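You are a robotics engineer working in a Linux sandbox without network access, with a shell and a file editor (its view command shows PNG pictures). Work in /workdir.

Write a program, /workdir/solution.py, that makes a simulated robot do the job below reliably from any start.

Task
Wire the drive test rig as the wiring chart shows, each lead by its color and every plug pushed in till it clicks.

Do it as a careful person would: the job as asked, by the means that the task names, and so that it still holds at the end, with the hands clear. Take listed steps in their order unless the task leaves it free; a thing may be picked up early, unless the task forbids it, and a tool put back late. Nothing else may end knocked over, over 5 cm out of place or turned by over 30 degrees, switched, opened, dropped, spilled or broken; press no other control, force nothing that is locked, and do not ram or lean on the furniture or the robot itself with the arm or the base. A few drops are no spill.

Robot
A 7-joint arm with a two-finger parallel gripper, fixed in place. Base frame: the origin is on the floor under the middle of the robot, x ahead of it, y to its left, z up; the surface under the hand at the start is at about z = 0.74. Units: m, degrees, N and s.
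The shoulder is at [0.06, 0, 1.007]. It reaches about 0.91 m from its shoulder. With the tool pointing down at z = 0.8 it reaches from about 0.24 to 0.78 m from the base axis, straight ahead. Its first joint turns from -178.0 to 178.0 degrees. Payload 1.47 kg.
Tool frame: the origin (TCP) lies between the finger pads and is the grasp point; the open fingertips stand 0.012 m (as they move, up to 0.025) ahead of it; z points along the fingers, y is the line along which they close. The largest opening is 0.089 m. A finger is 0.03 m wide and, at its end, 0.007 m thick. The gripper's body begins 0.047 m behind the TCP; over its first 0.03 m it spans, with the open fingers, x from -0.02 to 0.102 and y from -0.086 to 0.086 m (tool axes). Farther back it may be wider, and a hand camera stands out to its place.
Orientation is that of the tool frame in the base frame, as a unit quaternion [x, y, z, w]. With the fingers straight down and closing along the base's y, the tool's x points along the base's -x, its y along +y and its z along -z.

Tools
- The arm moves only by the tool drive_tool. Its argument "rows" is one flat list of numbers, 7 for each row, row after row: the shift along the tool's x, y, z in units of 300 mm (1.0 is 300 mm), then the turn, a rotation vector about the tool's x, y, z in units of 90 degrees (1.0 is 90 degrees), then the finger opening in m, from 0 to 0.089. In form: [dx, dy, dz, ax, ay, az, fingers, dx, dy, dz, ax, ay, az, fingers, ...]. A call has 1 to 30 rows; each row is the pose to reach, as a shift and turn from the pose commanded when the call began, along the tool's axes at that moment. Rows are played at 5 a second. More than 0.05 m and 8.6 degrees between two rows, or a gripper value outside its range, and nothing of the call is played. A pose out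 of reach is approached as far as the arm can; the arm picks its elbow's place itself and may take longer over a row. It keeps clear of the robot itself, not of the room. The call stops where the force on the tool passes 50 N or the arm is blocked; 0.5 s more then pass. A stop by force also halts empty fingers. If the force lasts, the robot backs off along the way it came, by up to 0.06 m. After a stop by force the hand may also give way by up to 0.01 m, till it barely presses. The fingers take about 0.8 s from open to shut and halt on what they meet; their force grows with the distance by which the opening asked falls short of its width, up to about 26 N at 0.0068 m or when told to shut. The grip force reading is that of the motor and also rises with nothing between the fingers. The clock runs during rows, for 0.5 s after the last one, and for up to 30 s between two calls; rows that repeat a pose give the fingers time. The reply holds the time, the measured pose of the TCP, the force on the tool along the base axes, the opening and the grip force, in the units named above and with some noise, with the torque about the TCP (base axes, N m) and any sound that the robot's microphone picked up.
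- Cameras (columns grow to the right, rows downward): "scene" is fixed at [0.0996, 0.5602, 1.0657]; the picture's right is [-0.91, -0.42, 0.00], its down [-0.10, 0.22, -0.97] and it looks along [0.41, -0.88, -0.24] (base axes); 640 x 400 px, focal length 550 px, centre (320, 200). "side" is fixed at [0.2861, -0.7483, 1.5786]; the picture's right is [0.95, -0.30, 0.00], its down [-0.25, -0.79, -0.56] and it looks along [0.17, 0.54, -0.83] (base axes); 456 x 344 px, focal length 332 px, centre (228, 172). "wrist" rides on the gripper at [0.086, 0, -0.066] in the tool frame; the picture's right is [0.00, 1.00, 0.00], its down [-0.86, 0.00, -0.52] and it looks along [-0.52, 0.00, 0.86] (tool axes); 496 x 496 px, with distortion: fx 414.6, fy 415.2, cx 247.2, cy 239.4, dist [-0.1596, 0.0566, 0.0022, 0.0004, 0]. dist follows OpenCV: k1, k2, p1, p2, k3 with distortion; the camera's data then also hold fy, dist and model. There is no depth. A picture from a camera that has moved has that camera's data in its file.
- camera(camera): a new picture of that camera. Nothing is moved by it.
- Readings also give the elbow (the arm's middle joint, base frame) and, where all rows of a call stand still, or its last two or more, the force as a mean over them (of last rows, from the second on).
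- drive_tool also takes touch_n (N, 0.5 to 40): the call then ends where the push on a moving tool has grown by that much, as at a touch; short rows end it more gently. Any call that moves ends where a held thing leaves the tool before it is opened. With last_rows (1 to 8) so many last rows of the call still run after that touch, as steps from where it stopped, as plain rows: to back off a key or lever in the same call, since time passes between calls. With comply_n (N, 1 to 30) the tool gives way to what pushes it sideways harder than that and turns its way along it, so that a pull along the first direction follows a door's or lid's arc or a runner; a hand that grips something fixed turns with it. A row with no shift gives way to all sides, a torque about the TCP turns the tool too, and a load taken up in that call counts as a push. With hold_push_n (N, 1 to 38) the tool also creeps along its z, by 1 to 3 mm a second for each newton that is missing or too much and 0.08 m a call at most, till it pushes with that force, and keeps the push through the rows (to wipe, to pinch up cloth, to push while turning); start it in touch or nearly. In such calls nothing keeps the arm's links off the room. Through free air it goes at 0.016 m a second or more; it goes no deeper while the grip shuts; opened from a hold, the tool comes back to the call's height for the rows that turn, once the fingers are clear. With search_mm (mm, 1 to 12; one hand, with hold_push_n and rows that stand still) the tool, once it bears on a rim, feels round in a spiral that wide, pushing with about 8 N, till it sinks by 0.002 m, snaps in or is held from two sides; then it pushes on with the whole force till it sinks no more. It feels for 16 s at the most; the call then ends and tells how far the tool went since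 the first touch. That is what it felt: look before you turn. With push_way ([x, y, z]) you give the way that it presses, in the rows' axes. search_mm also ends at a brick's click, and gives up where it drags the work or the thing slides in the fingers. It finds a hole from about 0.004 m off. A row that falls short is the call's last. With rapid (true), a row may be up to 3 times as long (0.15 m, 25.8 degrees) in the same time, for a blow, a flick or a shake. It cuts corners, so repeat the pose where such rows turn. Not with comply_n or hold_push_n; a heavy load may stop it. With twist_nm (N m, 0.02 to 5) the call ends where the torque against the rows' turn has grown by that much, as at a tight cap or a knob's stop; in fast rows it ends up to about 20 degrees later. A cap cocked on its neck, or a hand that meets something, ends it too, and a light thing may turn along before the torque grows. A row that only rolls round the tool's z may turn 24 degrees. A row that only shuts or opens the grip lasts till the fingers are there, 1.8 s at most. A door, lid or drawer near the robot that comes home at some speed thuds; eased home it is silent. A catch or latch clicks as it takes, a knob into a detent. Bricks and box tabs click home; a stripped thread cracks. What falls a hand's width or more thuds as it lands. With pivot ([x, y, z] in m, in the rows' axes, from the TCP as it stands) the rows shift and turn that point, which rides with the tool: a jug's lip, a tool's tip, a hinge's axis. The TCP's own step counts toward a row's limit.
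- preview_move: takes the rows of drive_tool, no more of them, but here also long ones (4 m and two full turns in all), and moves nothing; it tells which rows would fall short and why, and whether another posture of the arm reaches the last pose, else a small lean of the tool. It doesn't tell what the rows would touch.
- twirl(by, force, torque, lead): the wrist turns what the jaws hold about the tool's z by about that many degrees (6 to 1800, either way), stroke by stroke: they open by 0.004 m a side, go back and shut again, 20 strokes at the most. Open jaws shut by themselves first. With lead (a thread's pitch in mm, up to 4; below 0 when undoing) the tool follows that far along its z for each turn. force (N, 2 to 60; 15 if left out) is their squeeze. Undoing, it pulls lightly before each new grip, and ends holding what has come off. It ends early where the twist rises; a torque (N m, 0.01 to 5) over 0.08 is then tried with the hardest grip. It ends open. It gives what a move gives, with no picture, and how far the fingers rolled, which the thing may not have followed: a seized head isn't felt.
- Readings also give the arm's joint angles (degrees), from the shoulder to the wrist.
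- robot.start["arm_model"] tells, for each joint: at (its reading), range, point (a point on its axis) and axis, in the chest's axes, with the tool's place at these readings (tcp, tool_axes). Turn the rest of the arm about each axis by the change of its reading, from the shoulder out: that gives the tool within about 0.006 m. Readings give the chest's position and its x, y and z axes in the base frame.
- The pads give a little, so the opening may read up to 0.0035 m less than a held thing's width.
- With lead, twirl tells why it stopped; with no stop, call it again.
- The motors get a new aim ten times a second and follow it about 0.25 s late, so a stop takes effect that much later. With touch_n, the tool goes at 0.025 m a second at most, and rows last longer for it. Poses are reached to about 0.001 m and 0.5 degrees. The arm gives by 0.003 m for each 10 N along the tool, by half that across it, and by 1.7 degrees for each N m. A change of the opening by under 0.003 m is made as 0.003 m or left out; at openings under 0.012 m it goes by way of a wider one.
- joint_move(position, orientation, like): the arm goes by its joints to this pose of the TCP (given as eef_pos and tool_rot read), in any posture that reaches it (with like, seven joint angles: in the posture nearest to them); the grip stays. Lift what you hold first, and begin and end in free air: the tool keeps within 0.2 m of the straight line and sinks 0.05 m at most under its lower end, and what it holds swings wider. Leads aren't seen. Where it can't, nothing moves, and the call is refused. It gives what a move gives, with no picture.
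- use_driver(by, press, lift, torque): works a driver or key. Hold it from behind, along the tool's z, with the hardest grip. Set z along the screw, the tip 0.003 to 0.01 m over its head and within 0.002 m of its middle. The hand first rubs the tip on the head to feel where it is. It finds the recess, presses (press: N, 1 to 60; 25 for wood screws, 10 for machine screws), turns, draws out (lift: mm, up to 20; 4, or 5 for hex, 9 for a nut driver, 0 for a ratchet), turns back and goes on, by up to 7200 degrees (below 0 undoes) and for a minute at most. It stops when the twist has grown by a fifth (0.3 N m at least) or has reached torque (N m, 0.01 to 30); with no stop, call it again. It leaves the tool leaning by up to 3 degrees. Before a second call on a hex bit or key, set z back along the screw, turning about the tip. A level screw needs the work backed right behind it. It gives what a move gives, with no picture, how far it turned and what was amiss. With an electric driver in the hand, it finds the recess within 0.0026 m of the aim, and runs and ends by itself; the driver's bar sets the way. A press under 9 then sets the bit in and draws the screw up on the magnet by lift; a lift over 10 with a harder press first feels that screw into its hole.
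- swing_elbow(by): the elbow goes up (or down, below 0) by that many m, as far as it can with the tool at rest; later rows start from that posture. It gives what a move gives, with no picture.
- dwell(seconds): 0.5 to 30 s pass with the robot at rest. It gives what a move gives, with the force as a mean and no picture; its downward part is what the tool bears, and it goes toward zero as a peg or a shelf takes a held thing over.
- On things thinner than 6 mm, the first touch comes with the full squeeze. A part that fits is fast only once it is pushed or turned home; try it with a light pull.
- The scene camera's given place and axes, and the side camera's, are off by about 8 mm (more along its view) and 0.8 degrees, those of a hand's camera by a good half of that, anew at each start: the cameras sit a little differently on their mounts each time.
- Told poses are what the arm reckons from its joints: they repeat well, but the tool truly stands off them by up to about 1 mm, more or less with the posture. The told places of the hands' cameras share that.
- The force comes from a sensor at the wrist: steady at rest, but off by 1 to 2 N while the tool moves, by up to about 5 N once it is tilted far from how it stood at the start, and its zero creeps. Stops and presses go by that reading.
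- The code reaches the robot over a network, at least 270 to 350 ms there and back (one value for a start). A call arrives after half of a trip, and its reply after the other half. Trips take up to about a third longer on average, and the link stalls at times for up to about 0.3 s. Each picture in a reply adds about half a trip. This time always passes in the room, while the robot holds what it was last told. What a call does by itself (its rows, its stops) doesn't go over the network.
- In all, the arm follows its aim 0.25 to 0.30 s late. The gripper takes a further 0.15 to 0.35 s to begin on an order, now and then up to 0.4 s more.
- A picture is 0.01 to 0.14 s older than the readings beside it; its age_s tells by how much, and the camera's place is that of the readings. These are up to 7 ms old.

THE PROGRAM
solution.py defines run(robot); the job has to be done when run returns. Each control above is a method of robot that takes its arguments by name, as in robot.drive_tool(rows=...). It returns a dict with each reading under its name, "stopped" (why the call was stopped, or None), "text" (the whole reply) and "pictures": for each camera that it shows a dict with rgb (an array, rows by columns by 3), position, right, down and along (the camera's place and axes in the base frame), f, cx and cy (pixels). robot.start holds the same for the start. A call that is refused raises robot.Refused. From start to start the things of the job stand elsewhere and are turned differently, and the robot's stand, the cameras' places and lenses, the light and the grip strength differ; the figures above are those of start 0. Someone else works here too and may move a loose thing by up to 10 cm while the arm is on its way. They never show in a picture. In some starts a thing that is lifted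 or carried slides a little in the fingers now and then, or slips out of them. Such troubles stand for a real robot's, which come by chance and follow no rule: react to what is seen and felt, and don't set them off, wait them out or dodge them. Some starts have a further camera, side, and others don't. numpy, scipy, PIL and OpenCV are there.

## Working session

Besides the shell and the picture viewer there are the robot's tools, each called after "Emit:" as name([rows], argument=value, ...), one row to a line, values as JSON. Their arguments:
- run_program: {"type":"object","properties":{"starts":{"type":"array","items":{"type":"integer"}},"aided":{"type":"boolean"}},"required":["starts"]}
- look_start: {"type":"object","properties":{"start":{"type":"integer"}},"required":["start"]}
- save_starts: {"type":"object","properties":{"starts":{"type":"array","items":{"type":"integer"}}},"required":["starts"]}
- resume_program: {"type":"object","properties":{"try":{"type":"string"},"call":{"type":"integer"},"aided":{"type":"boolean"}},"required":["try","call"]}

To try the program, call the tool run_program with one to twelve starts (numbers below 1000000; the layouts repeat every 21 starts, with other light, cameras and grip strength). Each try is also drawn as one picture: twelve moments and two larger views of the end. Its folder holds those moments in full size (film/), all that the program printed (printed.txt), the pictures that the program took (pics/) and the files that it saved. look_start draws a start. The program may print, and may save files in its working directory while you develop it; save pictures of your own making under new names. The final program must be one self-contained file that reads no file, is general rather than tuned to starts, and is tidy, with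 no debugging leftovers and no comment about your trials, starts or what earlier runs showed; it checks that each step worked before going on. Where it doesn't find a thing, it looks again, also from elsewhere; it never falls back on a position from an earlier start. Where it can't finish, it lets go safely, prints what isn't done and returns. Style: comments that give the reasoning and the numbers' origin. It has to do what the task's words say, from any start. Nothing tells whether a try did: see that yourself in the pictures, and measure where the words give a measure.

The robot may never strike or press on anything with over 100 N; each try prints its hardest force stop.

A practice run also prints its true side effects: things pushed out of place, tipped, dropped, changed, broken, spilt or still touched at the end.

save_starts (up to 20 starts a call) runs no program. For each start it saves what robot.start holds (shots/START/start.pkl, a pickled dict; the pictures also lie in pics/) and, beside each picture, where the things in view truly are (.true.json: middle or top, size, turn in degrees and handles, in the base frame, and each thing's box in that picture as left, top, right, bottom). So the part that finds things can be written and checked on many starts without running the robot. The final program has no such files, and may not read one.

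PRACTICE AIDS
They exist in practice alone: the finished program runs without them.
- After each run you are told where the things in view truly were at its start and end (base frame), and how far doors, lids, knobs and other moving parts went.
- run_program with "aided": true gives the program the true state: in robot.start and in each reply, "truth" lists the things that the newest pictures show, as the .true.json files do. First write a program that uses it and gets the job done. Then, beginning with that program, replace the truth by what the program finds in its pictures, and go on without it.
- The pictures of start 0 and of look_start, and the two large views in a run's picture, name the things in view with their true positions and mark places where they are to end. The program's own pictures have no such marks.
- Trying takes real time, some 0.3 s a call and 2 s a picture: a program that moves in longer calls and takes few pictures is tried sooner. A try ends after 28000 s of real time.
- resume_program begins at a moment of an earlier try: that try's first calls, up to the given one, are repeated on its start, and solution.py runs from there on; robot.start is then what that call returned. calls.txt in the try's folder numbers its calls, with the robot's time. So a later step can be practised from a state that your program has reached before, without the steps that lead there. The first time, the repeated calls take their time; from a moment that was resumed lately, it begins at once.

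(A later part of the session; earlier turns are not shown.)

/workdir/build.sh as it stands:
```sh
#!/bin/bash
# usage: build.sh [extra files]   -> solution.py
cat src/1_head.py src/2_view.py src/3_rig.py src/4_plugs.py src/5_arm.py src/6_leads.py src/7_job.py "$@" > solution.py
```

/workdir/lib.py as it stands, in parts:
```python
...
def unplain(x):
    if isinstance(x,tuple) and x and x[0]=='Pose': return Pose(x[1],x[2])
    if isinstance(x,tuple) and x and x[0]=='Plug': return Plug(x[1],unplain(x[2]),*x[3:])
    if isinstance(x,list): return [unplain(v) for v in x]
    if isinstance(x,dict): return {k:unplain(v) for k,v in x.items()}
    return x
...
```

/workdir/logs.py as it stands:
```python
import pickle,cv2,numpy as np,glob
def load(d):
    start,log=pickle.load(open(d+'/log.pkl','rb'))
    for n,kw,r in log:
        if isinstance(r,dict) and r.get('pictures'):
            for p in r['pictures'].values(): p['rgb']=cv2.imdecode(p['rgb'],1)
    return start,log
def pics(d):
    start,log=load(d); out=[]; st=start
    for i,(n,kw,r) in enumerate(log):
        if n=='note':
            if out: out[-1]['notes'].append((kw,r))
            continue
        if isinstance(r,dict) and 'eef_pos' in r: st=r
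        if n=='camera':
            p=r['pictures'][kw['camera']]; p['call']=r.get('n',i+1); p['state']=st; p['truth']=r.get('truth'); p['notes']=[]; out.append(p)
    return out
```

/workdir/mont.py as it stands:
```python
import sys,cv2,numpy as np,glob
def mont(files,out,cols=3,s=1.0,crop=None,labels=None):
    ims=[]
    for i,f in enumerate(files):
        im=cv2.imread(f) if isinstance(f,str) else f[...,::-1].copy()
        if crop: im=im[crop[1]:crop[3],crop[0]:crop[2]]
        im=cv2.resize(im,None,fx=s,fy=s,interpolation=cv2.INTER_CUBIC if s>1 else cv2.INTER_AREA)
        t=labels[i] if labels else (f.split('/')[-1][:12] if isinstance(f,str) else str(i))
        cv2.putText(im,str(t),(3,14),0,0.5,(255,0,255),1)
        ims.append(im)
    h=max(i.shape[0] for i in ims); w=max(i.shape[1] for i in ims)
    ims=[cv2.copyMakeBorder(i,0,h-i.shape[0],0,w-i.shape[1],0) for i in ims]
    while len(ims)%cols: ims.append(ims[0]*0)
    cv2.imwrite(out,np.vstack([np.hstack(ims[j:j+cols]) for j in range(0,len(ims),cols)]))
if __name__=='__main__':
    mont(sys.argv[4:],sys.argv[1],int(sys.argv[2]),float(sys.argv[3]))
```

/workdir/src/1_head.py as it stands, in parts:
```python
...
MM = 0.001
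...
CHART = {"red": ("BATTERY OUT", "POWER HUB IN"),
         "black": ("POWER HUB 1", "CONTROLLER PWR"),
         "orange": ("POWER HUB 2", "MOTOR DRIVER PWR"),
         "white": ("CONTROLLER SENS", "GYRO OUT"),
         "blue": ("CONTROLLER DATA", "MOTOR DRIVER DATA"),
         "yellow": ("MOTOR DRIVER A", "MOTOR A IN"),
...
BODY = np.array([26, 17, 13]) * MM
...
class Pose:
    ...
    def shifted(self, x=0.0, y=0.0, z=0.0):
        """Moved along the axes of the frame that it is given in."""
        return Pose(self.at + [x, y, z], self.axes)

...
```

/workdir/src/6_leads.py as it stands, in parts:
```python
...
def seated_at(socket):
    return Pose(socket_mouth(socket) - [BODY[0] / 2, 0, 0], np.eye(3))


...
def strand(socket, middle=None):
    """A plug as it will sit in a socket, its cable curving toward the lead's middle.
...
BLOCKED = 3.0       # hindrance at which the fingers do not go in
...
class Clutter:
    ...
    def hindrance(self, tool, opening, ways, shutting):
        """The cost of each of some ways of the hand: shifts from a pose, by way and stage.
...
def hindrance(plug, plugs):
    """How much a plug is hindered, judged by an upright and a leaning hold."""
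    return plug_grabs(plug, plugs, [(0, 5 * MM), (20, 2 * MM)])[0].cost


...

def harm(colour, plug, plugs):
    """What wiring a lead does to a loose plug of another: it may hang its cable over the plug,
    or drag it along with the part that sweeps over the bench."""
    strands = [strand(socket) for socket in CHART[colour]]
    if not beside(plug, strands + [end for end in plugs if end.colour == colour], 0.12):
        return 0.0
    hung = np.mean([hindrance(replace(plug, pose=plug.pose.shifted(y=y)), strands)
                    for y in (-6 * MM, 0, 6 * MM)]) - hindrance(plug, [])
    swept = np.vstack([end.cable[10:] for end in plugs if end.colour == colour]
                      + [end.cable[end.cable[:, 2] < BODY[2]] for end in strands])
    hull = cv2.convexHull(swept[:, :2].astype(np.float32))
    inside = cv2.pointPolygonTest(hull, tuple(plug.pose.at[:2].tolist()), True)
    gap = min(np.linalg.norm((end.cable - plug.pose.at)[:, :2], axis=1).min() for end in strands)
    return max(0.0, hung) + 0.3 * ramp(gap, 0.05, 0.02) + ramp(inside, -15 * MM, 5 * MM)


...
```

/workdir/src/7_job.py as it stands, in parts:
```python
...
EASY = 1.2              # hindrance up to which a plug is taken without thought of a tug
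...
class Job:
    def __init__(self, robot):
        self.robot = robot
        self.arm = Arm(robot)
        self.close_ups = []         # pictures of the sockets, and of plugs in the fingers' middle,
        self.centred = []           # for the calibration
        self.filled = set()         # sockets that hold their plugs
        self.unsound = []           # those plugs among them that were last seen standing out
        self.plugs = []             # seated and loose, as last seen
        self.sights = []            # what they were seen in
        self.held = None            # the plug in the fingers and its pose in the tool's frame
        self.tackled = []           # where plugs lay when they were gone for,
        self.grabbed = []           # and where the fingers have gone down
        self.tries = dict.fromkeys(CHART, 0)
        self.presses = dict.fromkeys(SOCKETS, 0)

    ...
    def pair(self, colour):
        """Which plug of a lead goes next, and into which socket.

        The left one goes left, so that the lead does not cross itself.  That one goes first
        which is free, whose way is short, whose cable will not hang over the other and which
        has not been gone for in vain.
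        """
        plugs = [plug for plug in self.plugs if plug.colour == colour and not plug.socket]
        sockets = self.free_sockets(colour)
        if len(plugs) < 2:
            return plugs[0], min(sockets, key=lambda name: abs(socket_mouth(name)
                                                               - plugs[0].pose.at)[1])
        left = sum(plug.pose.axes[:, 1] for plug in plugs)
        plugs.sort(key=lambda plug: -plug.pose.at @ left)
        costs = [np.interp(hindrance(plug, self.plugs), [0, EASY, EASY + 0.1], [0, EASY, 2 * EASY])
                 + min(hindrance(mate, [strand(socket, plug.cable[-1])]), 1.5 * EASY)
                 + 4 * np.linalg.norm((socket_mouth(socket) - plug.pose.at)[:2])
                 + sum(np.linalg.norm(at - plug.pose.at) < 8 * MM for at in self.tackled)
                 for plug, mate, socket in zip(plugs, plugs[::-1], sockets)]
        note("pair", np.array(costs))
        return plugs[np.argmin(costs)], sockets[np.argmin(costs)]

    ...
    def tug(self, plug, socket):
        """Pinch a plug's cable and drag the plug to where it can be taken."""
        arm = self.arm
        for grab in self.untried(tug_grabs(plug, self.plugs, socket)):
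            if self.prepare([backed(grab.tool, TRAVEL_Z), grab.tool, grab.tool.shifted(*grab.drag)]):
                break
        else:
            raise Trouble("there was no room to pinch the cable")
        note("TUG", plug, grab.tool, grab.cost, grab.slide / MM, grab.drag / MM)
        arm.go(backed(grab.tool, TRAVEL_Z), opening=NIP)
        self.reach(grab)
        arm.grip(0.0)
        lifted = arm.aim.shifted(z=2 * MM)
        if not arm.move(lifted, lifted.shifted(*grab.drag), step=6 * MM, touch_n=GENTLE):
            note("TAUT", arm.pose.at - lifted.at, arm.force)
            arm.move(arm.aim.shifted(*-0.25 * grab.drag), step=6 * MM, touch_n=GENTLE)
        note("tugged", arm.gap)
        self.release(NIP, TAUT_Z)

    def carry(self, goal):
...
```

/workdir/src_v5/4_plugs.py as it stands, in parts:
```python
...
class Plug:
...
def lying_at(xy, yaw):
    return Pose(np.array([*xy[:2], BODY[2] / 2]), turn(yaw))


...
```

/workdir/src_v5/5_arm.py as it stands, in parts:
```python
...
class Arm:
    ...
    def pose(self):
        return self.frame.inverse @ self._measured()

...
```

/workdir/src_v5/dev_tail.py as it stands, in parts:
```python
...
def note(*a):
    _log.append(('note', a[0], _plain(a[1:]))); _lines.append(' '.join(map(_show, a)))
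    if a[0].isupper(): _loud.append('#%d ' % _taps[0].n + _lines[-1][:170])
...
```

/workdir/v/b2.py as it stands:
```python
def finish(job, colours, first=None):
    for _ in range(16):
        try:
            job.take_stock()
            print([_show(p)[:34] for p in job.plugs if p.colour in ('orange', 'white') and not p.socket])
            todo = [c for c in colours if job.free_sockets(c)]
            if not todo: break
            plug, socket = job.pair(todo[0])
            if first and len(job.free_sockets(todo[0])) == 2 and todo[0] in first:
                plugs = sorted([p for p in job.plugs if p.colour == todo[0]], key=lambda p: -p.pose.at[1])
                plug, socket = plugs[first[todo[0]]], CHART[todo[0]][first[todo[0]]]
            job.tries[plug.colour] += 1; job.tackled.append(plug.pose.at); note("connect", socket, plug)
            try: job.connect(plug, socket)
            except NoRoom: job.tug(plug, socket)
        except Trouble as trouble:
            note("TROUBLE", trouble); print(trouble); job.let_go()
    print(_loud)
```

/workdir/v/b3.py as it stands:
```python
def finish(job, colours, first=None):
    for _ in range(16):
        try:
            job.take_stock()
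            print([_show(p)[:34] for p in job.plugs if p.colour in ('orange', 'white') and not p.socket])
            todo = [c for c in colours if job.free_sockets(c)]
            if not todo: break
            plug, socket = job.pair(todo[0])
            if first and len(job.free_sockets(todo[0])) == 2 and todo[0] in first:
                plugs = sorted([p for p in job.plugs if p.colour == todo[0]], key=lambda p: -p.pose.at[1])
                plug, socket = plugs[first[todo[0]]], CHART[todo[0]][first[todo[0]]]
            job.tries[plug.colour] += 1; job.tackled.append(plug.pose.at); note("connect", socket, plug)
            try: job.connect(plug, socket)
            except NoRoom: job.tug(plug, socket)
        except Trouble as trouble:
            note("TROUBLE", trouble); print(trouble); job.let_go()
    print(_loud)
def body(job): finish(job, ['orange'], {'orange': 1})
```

```bash
cd /workdir; cat > t_mate2.py <<'E'
from lib import *
D=[]
for d in sorted(sum((glob.glob(f'runs/0{r}*') for r in (12,16,17,18,19,20,21,22,24)),[])):
    try: N=[(k,unplain(r)) for n,k,r in pickle.load(open(d+'/log.pkl','rb'))[1] if n=='note']
    except Exception: continue
    prev=None; act=None; open_={}
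    for k,r in N:
        if k=='stock':
            cur=r[0]
            if prev and act:
                sock,pl=act; c=pl.colour
                L=[p for p in prev if p.colour==c and not p.socket]; M=[p for p in cur if p.colour==c and not p.socket]
                if len(L)==2 and len(M)==1 and any(p.socket==sock for p in cur):
                    L.sort(key=lambda p:np.linalg.norm(p.pose.at-pl.pose.at))
                    pl_=lambda p:(p.colour,p.pose.at,p.pose.yaw,p.cable,p.socket)
                    D.append(dict(d=d[5:],sock=sock,a=pl_(L[0]),b=pl_(L[1]),c=pl_(M[0]),all=[pl_(p) for p in prev],steps=0)); open_[c]=D[-1]
            prev=cur; act=None
        if k=='connect':
            act=r
            if r[1].colour in open_: open_[r[1].colour]['steps']+=1
pickle.dump(D,open('v/mate2.pkl','wb')); print(len(D))
E
python t_mate2.py; python - <<'E'
from lib import *
D=pickle.load(open('v/mate2.pkl','rb'))
for e in sorted(D,key=lambda e:-e['c'][1][0])[:45]:
    f=lambda p:'%5.0f %5.0f y%4.0f'%(*(p[1][:2]/MM),p[2])
    print('%-12s L%-2d %-6s %4.0f|'%(e['d'],int(e['d'].split('start')[1])%21,e['a'][0],-SOCKETS[e['sock']]),f(e['a']),'|',f(e['b']),'->',f(e['c']),e['steps'])
print([(e['d'],e['a'][0],e['steps'],round(e['c'][1][0]/MM)) for e in D if e['steps']>2])
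E
```

```text
376
024_start84  L0  orange -152|   -60  -205 y  50 |   -46  -244 y  60 ->   -11  -215 y  70 3
021_start21  L0  orange -152|   -60  -206 y  50 |   -46  -244 y  60 ->   -12  -212 y  70 7
024_start63  L0  orange -152|   -60  -206 y  50 |   -46  -244 y  60 ->   -12  -214 y  70 11
017_start21  L0  orange -152|  -157  -226 y  90 |   -69  -253 y  70 ->   -13  -176 y  70 2
022_start42  L0  orange -152|   -63  -207 y  50 |   -48  -244 y  60 ->   -13  -210 y  70 11
022_start54  L12 blue   -454|   -69  -464 y -30 |   -23  -427 y -30 ->   -20  -428 y -40 2
017_start33  L12 blue   -454|   -72  -462 y -30 |   -26  -424 y 160 ->   -22  -426 y -40 3
022_start50  L8  green  -671|   -61  -553 y -20 |   -44  -510 y -20 ->   -22  -504 y  10 3
016_start12  L12 blue   -454|   -71  -463 y -30 |   -28  -425 y -20 ->   -22  -427 y -40 4
017_start29  L8  green  -671|   -61  -553 y -20 |   -45  -508 y -20 ->   -23  -504 y  10 4
021_start29  L8  green  -671|   -61  -553 y -20 |   -45  -508 y -20 ->   -23  -504 y  10 3
012_start12  L12 blue   -454|   -71  -462 y -30 |   -27  -424 y -20 ->   -24  -424 y -40 5
024_start51  L9  white  -352|   -64  -366 y -20 |   -59  -321 y -20 ->   -24  -316 y -10 1
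016_start9   L9  white  -352|   -64  -369 y -20 |   -59  -324 y -20 ->   -28  -318 y  -0 1
022_start43  L1  red       0|   -47    17 y -20 |   -64   -28 y -20 ->   -28   -44 y -10 1
012_start9   L9  white  -352|   -67  -367 y -20 |   -61  -322 y -20 ->   -29  -317 y  -0 5
017_start22  L1  red       0|   -48    17 y -20 |   -66   -28 y -20 ->   -29   -46 y -10 1
022_start54  L12 white  -352|  -120  -355 y  20 |  -127  -312 y  20 ->   -31  -277 y  -0 1
021_start29  L8  black  -211|   -65  -110 y -30 |   -34   -73 y -40 ->   -31   -85 y  30 2
016_start12  L12 white  -352|  -120  -354 y  20 |  -128  -311 y  20 ->   -31  -276 y  10 1
024_start82  L19 blue   -454|  -154  -431 y -40 |  -130  -390 y -40 ->   -32  -411 y -20 1
017_start33  L12 white  -352|  -120  -354 y  20 |  -127  -310 y  20 ->   -33  -276 y  10 1
017_start40  L19 blue   -454|  -155  -431 y -40 |  -130  -390 y -40 ->   -33  -409 y -20 6
022_start61  L19 blue   -454|  -154  -431 y -40 |  -129  -389 y -40 ->   -33  -409 y -20 1
024_start49  L7  red       0|   -97    18 y  10 |   -91   -30 y  10 ->   -33   -52 y -10 1
017_start37  L16 black  -112|   -63   -93 y -30 |   -89  -134 y -30 ->   -34  -156 y -10 2
012_start1   L1  red       0|   -47    17 y -20 |   -64   -28 y -20 ->   -34   -44 y -10 5
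012_start12  L12 white  -352|  -120  -355 y  20 |  -127  -310 y  20 ->   -34  -275 y  10 1
022_start46  L4  yellow -494|   -45  -489 y  10 |   -37  -535 y  10 ->   -34  -537 y  -0 1
017_start25  L4  yellow -494|   -47  -490 y  10 |   -40  -537 y  10 ->   -37  -537 y  -0 1
022_start58  L16 white  -352|   -43  -349 y  -0 |   -51  -301 y  -0 ->   -38  -296 y  10 1
017_start37  L16 white  -352|   -45  -350 y  -0 |   -51  -302 y  -0 ->   -39  -295 y  10 1
017_start38  L17 red       0|   -85    15 y -10 |   -92   -33 y -10 ->   -40   -58 y -20 1
024_start56  L14 black  -112|   -76  -100 y -20 |   -93  -140 y -20 ->   -40  -166 y -10 2
017_start38  L17 orange -414|   -39  -175 y  -0 |   -40  -127 y  -0 ->   -40  -133 y  30 1
021_start27  L6  white  -352|   -73  -283 y  10 |   -46  -235 y  10 ->   -40  -238 y  30 1
012_start5   L5  green  -671|   -87  -688 y -20 |   -76  -640 y -10 ->   -41  -622 y  10 5
016_start5   L5  green  -671|   -88  -686 y -20 |   -76  -640 y -10 ->   -41  -621 y  10 3
022_start59  L17 orange -414|   -42  -177 y  -0 |   -40  -130 y  -0 ->   -41  -135 y  30 1
022_start59  L17 red       0|   -86    14 y -10 |   -93   -34 y -10 ->   -42   -60 y -20 1
017_start22  L1  green  -534|   -62  -686 y  20 |   -43  -730 y  20 ->   -43  -718 y -40 1
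022_start43  L1  green  -534|   -61  -687 y  20 |   -44  -731 y  20 ->   -43  -719 y -40 1
024_start47  L5  green  -671|   -90  -687 y -20 |   -77  -639 y -10 ->   -43  -624 y  10 1
024_start62  L20 orange -414|   -41  -262 y  10 |   -45  -214 y  10 ->   -44  -216 y  20 2
012_start1   L1  green  -534|   -63  -688 y  20 |   -45  -731 y  20 ->   -44  -719 y -40 5
[('012_start0', 'black', 4, -46), ('012_start1', 'red', 5, -34), ('012_start1', 'green', 5, -44), ('012_start12', 'blue', 5, -24), ('012_start12', 'orange', 4, -112), ('012_start3', 'black', 5, -51), ('012_start4', 'yellow', 5, -46), ('012_start5', 'white', 5, -46), ('012_start5', 'green', 5, -41), ('012_start9', 'black', 5, -109), ('012_start9', 'red', 4, -70), ('012_start9', 'white', 5, -29), ('016_start12', 'blue', 4, -22), ('016_start12', 'black', 4, -154), ('016_start5', 'green', 3, -41), ('017_start21', 'white', 3, -63), ('017_start21', 'green', 3, -143), ('017_start24', 'blue', 4, -63), ('017_start27', 'red', 11, -166), ('017_start27', 'orange', 8, -132), ('017_start27', 'white', 11, -60), ('017_start27', 'blue', 8, -94), ('017_start29', 'yellow', 6, -141), ('017_start29', 'green', 4, -23), ('017_start33', 'blue', 3, -22), ('017_start40', 'white', 3, -52), ('017_start40', 'blue', 6, -33), ('017_start40', 'orange', 3, -59), ('021_start21', 'orange', 7, -12), ('021_start29', 'green', 3, -23), ('022_start42', 'orange', 11, -13), ('022_start50', 'green', 3, -22), ('022_start61', 'orange', 3, -53), ('024_start49', 'blue', 4, -76), ('024_start63', 'orange', 11, -12), ('024_start84', 'red', 3, -165), ('024_start84', 'orange', 3, -11), ('024_start84', 'green', 3, -142)]
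```

```bash
cd /workdir; grep -h '^pair' runs/024_start63/log.txt | head -4; python - <<'E'
from lib import *
D=pickle.load(open('v/mate2.pkl','rb'))
seen={}; 
for e in D:
    if e['d'][:3]>='021': seen[(int(e['d'].split('start')[1])%21,e['sock'])]=e
X=[];Y=[]
for e in seen.values():
    a,b,c=e['a'],e['b'],e['c']; d=(seated_at(e['sock']).at-a[1])[:2]/MM
    away=np.sign(a[1][1]-b[1][1])
    X.append([d[0],d[1]*away,abs(d[1]),np.sin(np.radians(b[2]))*d[1],1]); Y.append((c[1]-b[1])[0]/MM)
X=np.array(X);Y=np.array(Y);print(len(Y),Y.std())
for cols in ([0],[0,4],[0,1,4],[0,1,2,4],[0,1,2,3,4]):
    w=np.linalg.lstsq(X[:,cols],Y,rcond=None)[0]; print(cols,w.round(2),(Y-X[:,cols]@w).std().round(1))
def P(t): return Plug(t[0],lying_at(t[1],t[2]) if not t[4] else seated_at(t[4]),0,t[4],t[3])
for k,e in sorted(seen.items()):
    a,b=P(e['a']),P(e['b']); out=[]
    for p,m in ((a,b),(b,a)):
        x=min(m.pose.at[0]+0.4*(-0.013-p.pose.at[0]),-0.02)
        out.append((round(x/MM),round(float(hindrance(replace(m,pose=lying_at([x,m.pose.at[1]],m.pose.yaw)),[])),1)))
    if out[0][1]>0.5: print(k,out,'actual',round(e['c'][1][0]/MM),round(e['c'][2]),e['steps'])
E
```

```text
pair [0.98 2.52]
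pair [0.61 0.66]
pair [1.56 3.2 ]
pair [1.16 0.63]
150 20.301179177574898
[0] [0.23] 18.4
[0, 4] [ 0.26 -2.83] 18.3
[0, 1, 4] [ 0.21 -0.2   9.28] 15.0
[0, 1, 2, 4] [ 0.2  -0.41  0.25  6.7 ] 14.3
[0, 1, 2, 3, 4] [ 0.21 -0.4   0.25  0.09  6.13] 14.2
(0, 'POWER HUB 2') [(-27, 6.1), (-47, 0.3)] actual -11 70 3
(12, 'MOTOR DRIVER DATA') [(-20, 4.9), (-65, 0.1)] actual -20 -40 2
(19, 'POWER HUB 2') [(-25, 5.6), (-70, 0.1)] actual -52 50 2
```

```bash
cd /workdir; cat runs/02[124]*/loud.txt | awk '{print $2}' | sort | uniq -c | sort -rn | tr '\n' ' '; echo; grep -h TROUBLE runs/02[124]*/loud.txt | cut -d' ' -f3- | sort | uniq -c; grep -H 'GONE\|MISSING\|POP\|JOLT\|OUT \| IN ' runs/02[124]*/loud.txt | grep -v 'BLOCKED\|FELT\|DOUBT' | cut -c6-140; grep -h SLID runs/02[124]*/loud.txt | python -c "
import sys,re,numpy as np
a=np.array([[float(x) for x in re.findall(r'-?\d+\.\d*',l.split('[')[1])] for l in sys.stdin]); print(len(a)); print(np.sort(np.linalg.norm(a[:,:3],axis=1)*1000).round(1)[-12:], np.sort(abs(a[:,4])).round(1)[-12:])"
```

```text
     68 TUG      40 SLID      28 DRAW      15 FLIP      14 TROUBLE      12 BLOCKED      11 FELT       8 DOUBT       5 HOOKED       4 TAUT       4 MISSING       3 TRANSFER       2 UNSOUND       2 PRESS 
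      9 something lay in the fingers' way
      1 the fingers shut to 0.0 mm, not on the plug's sides
      1 the fingers shut to 2.0 mm, not on the plug's sides
      1 the plug did not go in
      2 the way was blocked
022_start42/loud.txt:#396 MISSING False [black]
022_start42/loud.txt:#411 MISSING True [black]
022_start48/loud.txt:#323 MISSING False [blue]
022_start48/loud.txt:#338 MISSING True [blue]
40
[2.2 2.2 2.3 2.3 2.3 2.4 2.5 2.6 2.7 2.7 3.3 4.8] [3.  3.  3.3 3.4 3.5 3.7 3.7 4.3 4.5 5.  5.3 6.6]
```

```bash
cd /workdir; python - <<'E'
from lib import *
first={}
for d in sorted(sum((glob.glob(f'runs/0{r}*') for r in (12,16,17,21,22,24)),[])):
    N=[(k,unplain(r)) for n,k,r in pickle.load(open(d+'/log.pkl','rb'))[1] if n=='note']
    L=int(d.split('start')[1])%21; prev=None; act=None; i=0
    for k,r in N:
        if k=='stock':
            cur=r[0]; i+=1
            ref=prev or first.setdefault(L,cur)
            for p in cur:
                if p.socket or (act and p.colour==act.colour): continue
                q=[o for o in ref if o.colour==p.colour]
                if not q: continue
                dist=min(np.linalg.norm(o.pose.at-p.pose.at) for o in q)
                near=9 if not act else min(np.linalg.norm(a.cable[:,None,:2]-b.cable[:,:2],axis=-1).min() for a in cur+ref if a.colour==act.colour for b in q)
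                if dist>0.015 and near>0.05: print(d[5:],i,p.colour,round(dist/MM),act and act.colour,round(near/MM))
            prev=cur; act=None
        if k=='connect': act=r[1]
E
```

```text
012_start12 2 orange 59 None 9000
012_start8 2 black 112 None 9000
012_start8 13 green 44 None 9000
012_start8 13 green 80 None 9000
012_start8 14 yellow 91 None 9000
012_start8 14 yellow 16 None 9000
012_start9 19 black 374 blue 72
012_start9 22 black 375 None 9000
012_start9 22 green 44 None 9000
012_start9 28 black 375 green 396
016_start0 16 green 53 None 9000
016_start0 16 green 34 None 9000
022_start42 16 black 22 orange 71
```

```bash
cd /workdir; cp -r src src_v6; python - <<'E'
import re
s=open('src/7_job.py').read()
s=s.replace('''        The left one goes left, so that the lead does not cross itself.  That one goes first
        which is free, whose way is short, whose cable will not hang over the other and which
        has not been gone for in vain.
''','''        The left one goes left, so that the lead does not cross itself.  That one goes first
        which is free, whose way is short, which will neither hang its cable over the other nor
        push that against the rig, and which has not been gone for in vain.
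''')
s=s.replace('''                 + min(hindrance(mate, [strand(socket, plug.cable[-1])]), 1.5 * EASY)
''','''                 + min(hindrance(mate, [strand(socket, plug.cable[-1])]), 1.5 * EASY)
                 + min(hindrance(pushed_by(plug, mate), []), BLOCKED)
''')
open('src/7_job.py','w').write(s)
s=open('src/6_leads.py').read()
s=s.replace('''def harm(colour, plug, plugs):''','''def pushed_by(plug, mate):
    """A plug's mate once that has gone to the rig: the stiff lead takes it up to half as far."""
    return replace(mate, pose=mate.pose.shifted(x=-(plug.pose.at[0] + BODY[0] / 2) / 2))


def harm(colour, plug, plugs):''')
open('src/6_leads.py','w').write(s)
E
cat > t_pair.py <<'E'
from lib import *
D=pickle.load(open('v/mate2.pkl','rb')); seen={}
for e in D:
    if e['d'][:3]>='021': seen[(int(e['d'].split('start')[1])%21,e['a'][0])]=e
def P(t): return Plug(t[0],lying_at(t[1],t[2]) if not t[4] else seated_at(t[4]),0,t[4],t[3])
class J: pass
for k,e in sorted(seen.items()):
    j=J(); j.plugs=[P(t) for t in e['all']]; j.tackled=[]; j.free_sockets=lambda c:list(CHART[c])
    got=[]
    import lib; lib.note=lambda *a: got.append(a[1])
    p,s=Job.pair(j,k[1])
    if s!=e['sock']: print(k,e['sock'],'->',s,got[0].round(2),(p.pose.at/MM).round(),round(p.pose.yaw),'mate was',(e['c'][1]/MM).round(),e['steps'])
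E
python t_pair.py
```

```text
(0, 'black') CONTROLLER PWR -> POWER HUB 1 [1.16 3.71] [ -68. -100.    6.] -20 mate was [ -64. -108.    6.] 1
(0, 'orange') POWER HUB 2 -> MOTOR DRIVER PWR [4.36 3.51] [ -46. -244.    6.] 60 mate was [ -11. -215.    6.] 3
(1, 'green') MOTOR DRIVER B -> MOTOR B IN [3.86 1.94] [ -44. -731.    6.] 20 mate was [ -43. -719.    6.] 1
(3, 'yellow') MOTOR A IN -> MOTOR DRIVER A [0.84 0.9 ] [-135. -496.    6.] -10 mate was [-115. -489.    6.] 1
(4, 'yellow') MOTOR DRIVER A -> MOTOR A IN [1.47 0.6 ] [ -37. -535.    6.] 10 mate was [ -34. -537.    6.] 1
(9, 'white') GYRO OUT -> CONTROLLER SENS [0.56 0.76] [ -59. -321.    6.] -20 mate was [ -24. -316.    6.] 1
(10, 'green') MOTOR B IN -> MOTOR DRIVER B [0.76 3.49] [ -49. -637.    6.] -20 mate was [ -46. -639.    6.] 1
(11, 'orange') MOTOR DRIVER PWR -> POWER HUB 2 [1.35 1.48] [ -63. -138.    6.] -20 mate was [ -75. -168.    6.] 1
(11, 'yellow') MOTOR DRIVER A -> MOTOR A IN [0.82 0.63] [ -68. -553.    6.] 20 mate was [ -46. -559.    6.] 1
(12, 'blue') MOTOR DRIVER DATA -> CONTROLLER DATA [3.31 5.18] [ -23. -427.    6.] -30 mate was [ -20. -428.    6.] 2
(16, 'black') CONTROLLER PWR -> POWER HUB 1 [0.89 3.66] [-62. -95.   6.] -30 mate was [ -55. -103.    6.] 1
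(18, 'blue') MOTOR DRIVER DATA -> CONTROLLER DATA [1.01 2.43] [ -59. -419.    6.] -40 mate was [ -53. -413.    6.] 1
(19, 'orange') POWER HUB 2 -> MOTOR DRIVER PWR [3.64 3.29] [ -54. -251.    6.] 40 mate was [ -52. -252.    6.] 2
```

```bash
cd /workdir; python - <<'E'
s=open('src/6_leads.py').read()
s=s.replace('''the stiff lead takes it up to half as far."""
    return replace(mate, pose=mate.pose.shifted(x=-(plug.pose.at[0] + BODY[0] / 2) / 2))''','''the stiff lead takes it some way along."""
    return replace(mate, pose=mate.pose.shifted(x=-0.4 * (plug.pose.at[0] + BODY[0] / 2)))''')
open('src/6_leads.py','w').write(s)
E
python t_pair.py; cp v/b2.py v/b3.py; echo "def body(job): finish(job, ['orange'])" >> v/b3.py
python mkres.py runs/024_start63 181 v/b3.py; ./build.sh src/exp.py src/dev_tail.py
```

```text
(0, 'orange') POWER HUB 2 -> MOTOR DRIVER PWR [4.36 3.51] [ -46. -244.    6.] 60 mate was [ -11. -215.    6.] 3
(3, 'yellow') MOTOR A IN -> MOTOR DRIVER A [0.84 0.9 ] [-135. -496.    6.] -10 mate was [-115. -489.    6.] 1
(4, 'yellow') MOTOR DRIVER A -> MOTOR A IN [0.68 0.6 ] [ -37. -535.    6.] 10 mate was [ -34. -537.    6.] 1
(10, 'green') MOTOR B IN -> MOTOR DRIVER B [0.76 0.79] [ -49. -637.    6.] -20 mate was [ -46. -639.    6.] 1
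(12, 'blue') MOTOR DRIVER DATA -> CONTROLLER DATA [3.31 5.18] [ -23. -427.    6.] -30 mate was [ -20. -428.    6.] 2
(16, 'black') CONTROLLER PWR -> POWER HUB 1 [0.89 0.97] [-62. -95.   6.] -30 mate was [ -55. -103.    6.] 1
(19, 'orange') POWER HUB 2 -> MOTOR DRIVER PWR [3.64 3.29] [ -54. -251.    6.] 40 mate was [ -52. -252.    6.] 2
['BATTERY OUT', 'POWER HUB IN', 'CONTROLLER SENS', 'GYRO OUT']
```

Emit:
resume_program(try="024_start63", call=181)

```text
start 63: the program ran to its end; ended at 799 s after 198 calls; force stops 0; side effects: none; picture: runs/028_start63/film.png
truly, at the start (base frame, m): red lead middle [0.282, 0.014, 0.743]; red plug middle [0.377, 0.033, 0.747], turned -93.0 degrees; red plug middle [0.375, -0.015, 0.746], turned -93.0 degrees; black lead middle [0.397, 0.023, 0.743]; black plug middle [0.496, 0.001, 0.746], turned -117.0 degrees; black plug middle [0.475, -0.042, 0.746], turned -117.0 degrees; orange lead middle [0.349, -0.193, 0.743]; orange plug middle [0.449, -0.114, 0.746], turned -65.0 degrees; orange plug middle [0.475, -0.157, 0.746], turned -64.0 degrees; white lead middle [0.363, -0.204, 0.745]; white plug middle [0.458, -0.21, 0.747], turned -110.0 degrees; white plug middle [0.444, -0.257, 0.746], turned -109.0 degrees; blue lead middle [0.338, -0.394, 0.743]; blue plug middle [0.435, -0.326, 0.746], turned -67.0 degrees; blue plug middle [0.454, -0.37, 0.746], turned -67.0 degrees; yellow lead middle [0.399, -0.478, 0.743]
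truly, at the end (base frame, m): red lead middle [0.455, 0.067, 0.766]; red plug middle [0.546, 0.103, 0.782], turned -90.0 degrees; red plug middle [0.546, 0.031, 0.782], turned -90.0 degrees; black lead middle [0.398, 0.026, 0.743]; black plug middle [0.496, 0.001, 0.746], turned -117.0 degrees; black plug middle [0.479, -0.03, 0.746], turned -109.0 degrees; orange lead middle [0.491, -0.205, 0.768]; orange plug middle [0.546, -0.049, 0.782], turned -88.0 degrees; orange plug middle [0.547, -0.311, 0.782], turned -90.0 degrees; white lead middle [0.464, -0.247, 0.763]; white plug middle [0.546, -0.189, 0.782], turned -88.0 degrees; white plug middle [0.547, -0.25, 0.782], turned -90.0 degrees; blue lead middle [0.338, -0.394, 0.743]; blue plug middle [0.435, -0.326, 0.746], turned -67.0 degrees; blue plug middle [0.454, -0.37, 0.746], turned -67.0 degrees; yellow lead middle [0.399, -0.478, 0.743]
['orange<[ -46.2 -244.     6.5] y60.', 'orange<[ -58.8 -205.3    6.5] y50.']
['orange<[ -85.2 -241.     6.5] y60.', 'orange<[ -81.3 -307.3    6.5] y50.']
['orange<[ -15.6 -273.4    6.5] y40.']
['orange<[ -14.4 -212.2    6.5] y60.']
['orange<[ -19.2 -232.     6.5] y30.']
['orange<[ -36.6 -173.5    6.5] y50.']
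['orange<[ -63.  -161.5    6.5] y70.']
something lay in the fingers' way
['orange<[ -63.  -164.2    6.5] y70.']
[]
['#13 TUG orange<[ -46.2 -244.     6.5] y60.0 p0.0 r0.0>0.94 <[-142.5 -378.7   26.3] y36.0 p0.0 r0.0> 2.173 [0. 0. 0.] [-70. -45.   0.]', '#41 SLID orange [-0.0011  0.      0.0009  0.      4.2947  0.    ]', '#67 TUG orange<[ -15.6 -273.4    6.5] y40.0 p0.0 r0.0>0.86 <[ -61.3 -310.7   26.3] y36.0 p0.0 r0.0> 2.009 [0. 0. 0.] [-45.  45.   0.]', '#87 TUG orange<[ -14.4 -212.2    6.5] y60.0 p0.0 r0.0>0.88 <[-139.4 -330.6   26.3] y8.0 p0.0 r0.0> 5.047 [0. 0. 0.] [-70.  45.   0.]', '#107 TUG orange<[ -19.2 -232.     6.5] y30.0 p0.0 r0.0>0.94 <[ -49.5 -249.5   26.3] y30.0 p0.0 r0.0> 1.859 [0. 0. 0.] [-45.  15.   0.]', '#127 TUG orange<[ -36.6 -173.5    6.5] y50.0 p0.0 r0.0>0.86 <[ -59.1 -200.3   26.3] y51.0 p0.0 r0.0> 1.737 [0. 0. 0.] [-45. -60.   0.]', "#151 TROUBLE something lay in the fingers' way"]
wall 361 cpu 112 calls 198
```

```bash
cd /workdir; grep '^pair' runs/028_start63/log.txt; python - <<'E'
s=open('src/7_job.py').read()
s=s.replace('''        push that against the rig, and which has not been gone for in vain.
''','''        push that against the rig, and which has not been gone for in vain.  A tug is made use
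        of before the mate can undo it.
''')
s=s.replace('''                 + sum(np.linalg.norm(at - plug.pose.at) < 8 * MM for at in self.tackled)
''','''                 + sum(np.linalg.norm(at - plug.pose.at) < 8 * MM for at in self.tackled)
                 - 2 * EASY * (socket == self.tugged_for)
''')
s=s.replace('''        self.tries = dict.fromkeys(CHART, 0)
''','''        self.tugged_for = None      # the socket whose plug was tugged last
        self.tries = dict.fromkeys(CHART, 0)
''')
s=s.replace('''        note("tugged", arm.gap)
''','''        note("tugged", arm.gap)
        self.tugged_for = socket
''')
open('src/7_job.py','w').write(s)
E
sed -i 's/j.tackled=\[\];/j.tackled=[]; j.tugged_for=None;/' t_pair.py
python mkres.py runs/024_start84 220 v/b3.py; ./build.sh src/exp.py src/dev_tail.py
```

```text
pair [4.5 3.5]
pair [0.99 2.18]
['BATTERY OUT', 'POWER HUB IN', 'CONTROLLER SENS', 'GYRO OUT']
```

Emit:
resume_program(try="024_start84", call=220)

```text
start 84: the program ran to its end; ended at 770 s after 163 calls; force stops 0; side effects: none; picture: runs/029_start84/film.png
truly, at the start (base frame, m): red lead middle [0.282, 0.014, 0.743]; red plug middle [0.377, 0.033, 0.747], turned -93.0 degrees; red plug middle [0.375, -0.015, 0.746], turned -93.0 degrees; black lead middle [0.397, 0.023, 0.743]; black plug middle [0.496, 0.0, 0.746], turned -117.0 degrees; black plug middle [0.475, -0.042, 0.746], turned -117.0 degrees; orange lead middle [0.349, -0.193, 0.743]; orange plug middle [0.449, -0.114, 0.746], turned -65.0 degrees; orange plug middle [0.475, -0.157, 0.746], turned -64.0 degrees; white lead middle [0.363, -0.204, 0.745]; white plug middle [0.458, -0.21, 0.747], turned -110.0 degrees; white plug middle [0.444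, -0.257, 0.746], turned -109.0 degrees; blue lead middle [0.338, -0.394, 0.743]; blue plug middle [0.435, -0.326, 0.746], turned -67.0 degrees; blue plug middle [0.453, -0.37, 0.746], turned -67.0 degrees; yellow lead middle [0.399, -0.478, 0.743]
truly, at the end (base frame, m): red lead middle [0.455, 0.067, 0.766]; red plug middle [0.546, 0.102, 0.782], turned -90.0 degrees; red plug middle [0.546, 0.031, 0.782], turned -90.0 degrees; black lead middle [0.384, 0.024, 0.743]; black plug middle [0.491, 0.002, 0.746], turned -111.0 degrees; black plug middle [0.454, -0.036, 0.746], turned -109.0 degrees; orange lead middle [0.443, -0.192, 0.762]; orange plug middle [0.546, -0.049, 0.782], turned -89.0 degrees; orange plug middle [0.547, -0.311, 0.782], turned -90.0 degrees; white lead middle [0.466, -0.186, 0.768]; white plug middle [0.546, -0.188, 0.782], turned -89.0 degrees; white plug middle [0.546, -0.249, 0.781], turned -92.0 degrees; blue lead middle [0.339, -0.395, 0.743]; blue plug middle [0.436, -0.326, 0.746], turned -64.0 degrees; blue plug middle [0.453, -0.37, 0.746], turned -67.0 degrees; yellow lead middle [0.399, -0.478, 0.743]
['orange<[ -46.5 -244.3    6.5] y60.', 'orange<[ -60.  -205.3    6.5] y50.']
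['orange<[ -86.7 -244.     6.5] y60.', 'orange<[ -83.1 -307.6    6.5] y50.']
something lay in the fingers' way
['orange<[ -83.1 -238.9    6.5] y50.', 'orange<[ -78.3 -305.8    6.5] y50.']
['orange<[ -85.8 -243.1    6.5] y60.', 'orange<[-113.1 -373.6    6.5] y40.']
['orange<[ -46.5 -365.5    6.5] y-0.']
['orange<[ -79.5 -389.5    6.5] y-20']
[]
['#13 TUG orange<[ -46.5 -244.3    6.5] y60.0 p0.0 r0.0>0.95 <[-142.8 -378.9   26.3] y36.0 p0.0 r0.0> 2.263 [0. 0. 0.] [-70. -45.   0.]', "#37 TROUBLE something lay in the fingers' way", '#55 TUG orange<[ -78.3 -305.8    6.5] y50.0 p0.0 r0.0>0.85 <[-153.9 -397.2   26.3] y38.0 p0.0 r0.0> 1.983 [0. 0. 0.] [-70. -60.   0.]', '#85 SLID orange [-0.0003  0.      0.0014 -0.      4.3843 -0.    ]', '#111 TUG orange<[ -46.5 -365.5    6.5] y-0.0 p0.0 r0.0>0.88 <[ -93.4 -363.8   26.3] y-4.0 p0.0 r0.0> 0.907 [0. 0. 0.] [-45. -15.   0.]']
wall 274 cpu 78 calls 163
```

```bash
cd /workdir; cat > src/stress.py <<'E'

_plain_run = run
def run(robot):
    global plan_order
    order = list(np.random.default_rng(int(abs(robot.start["pictures"]["wrist"]["rgb"].astype(int).sum()))).permutation(list(CHART)))
    print(*[c[:3] for c in order])
    def plan_order(plugs, sights):
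        return [str(c) for c in order if any(p.colour == c and not p.socket for p in plugs)]
    _plain_run(robot)
E
./build.sh src/stress.py src/dev_tail.py; python -c "import solution"
```

```text
(no output)
```

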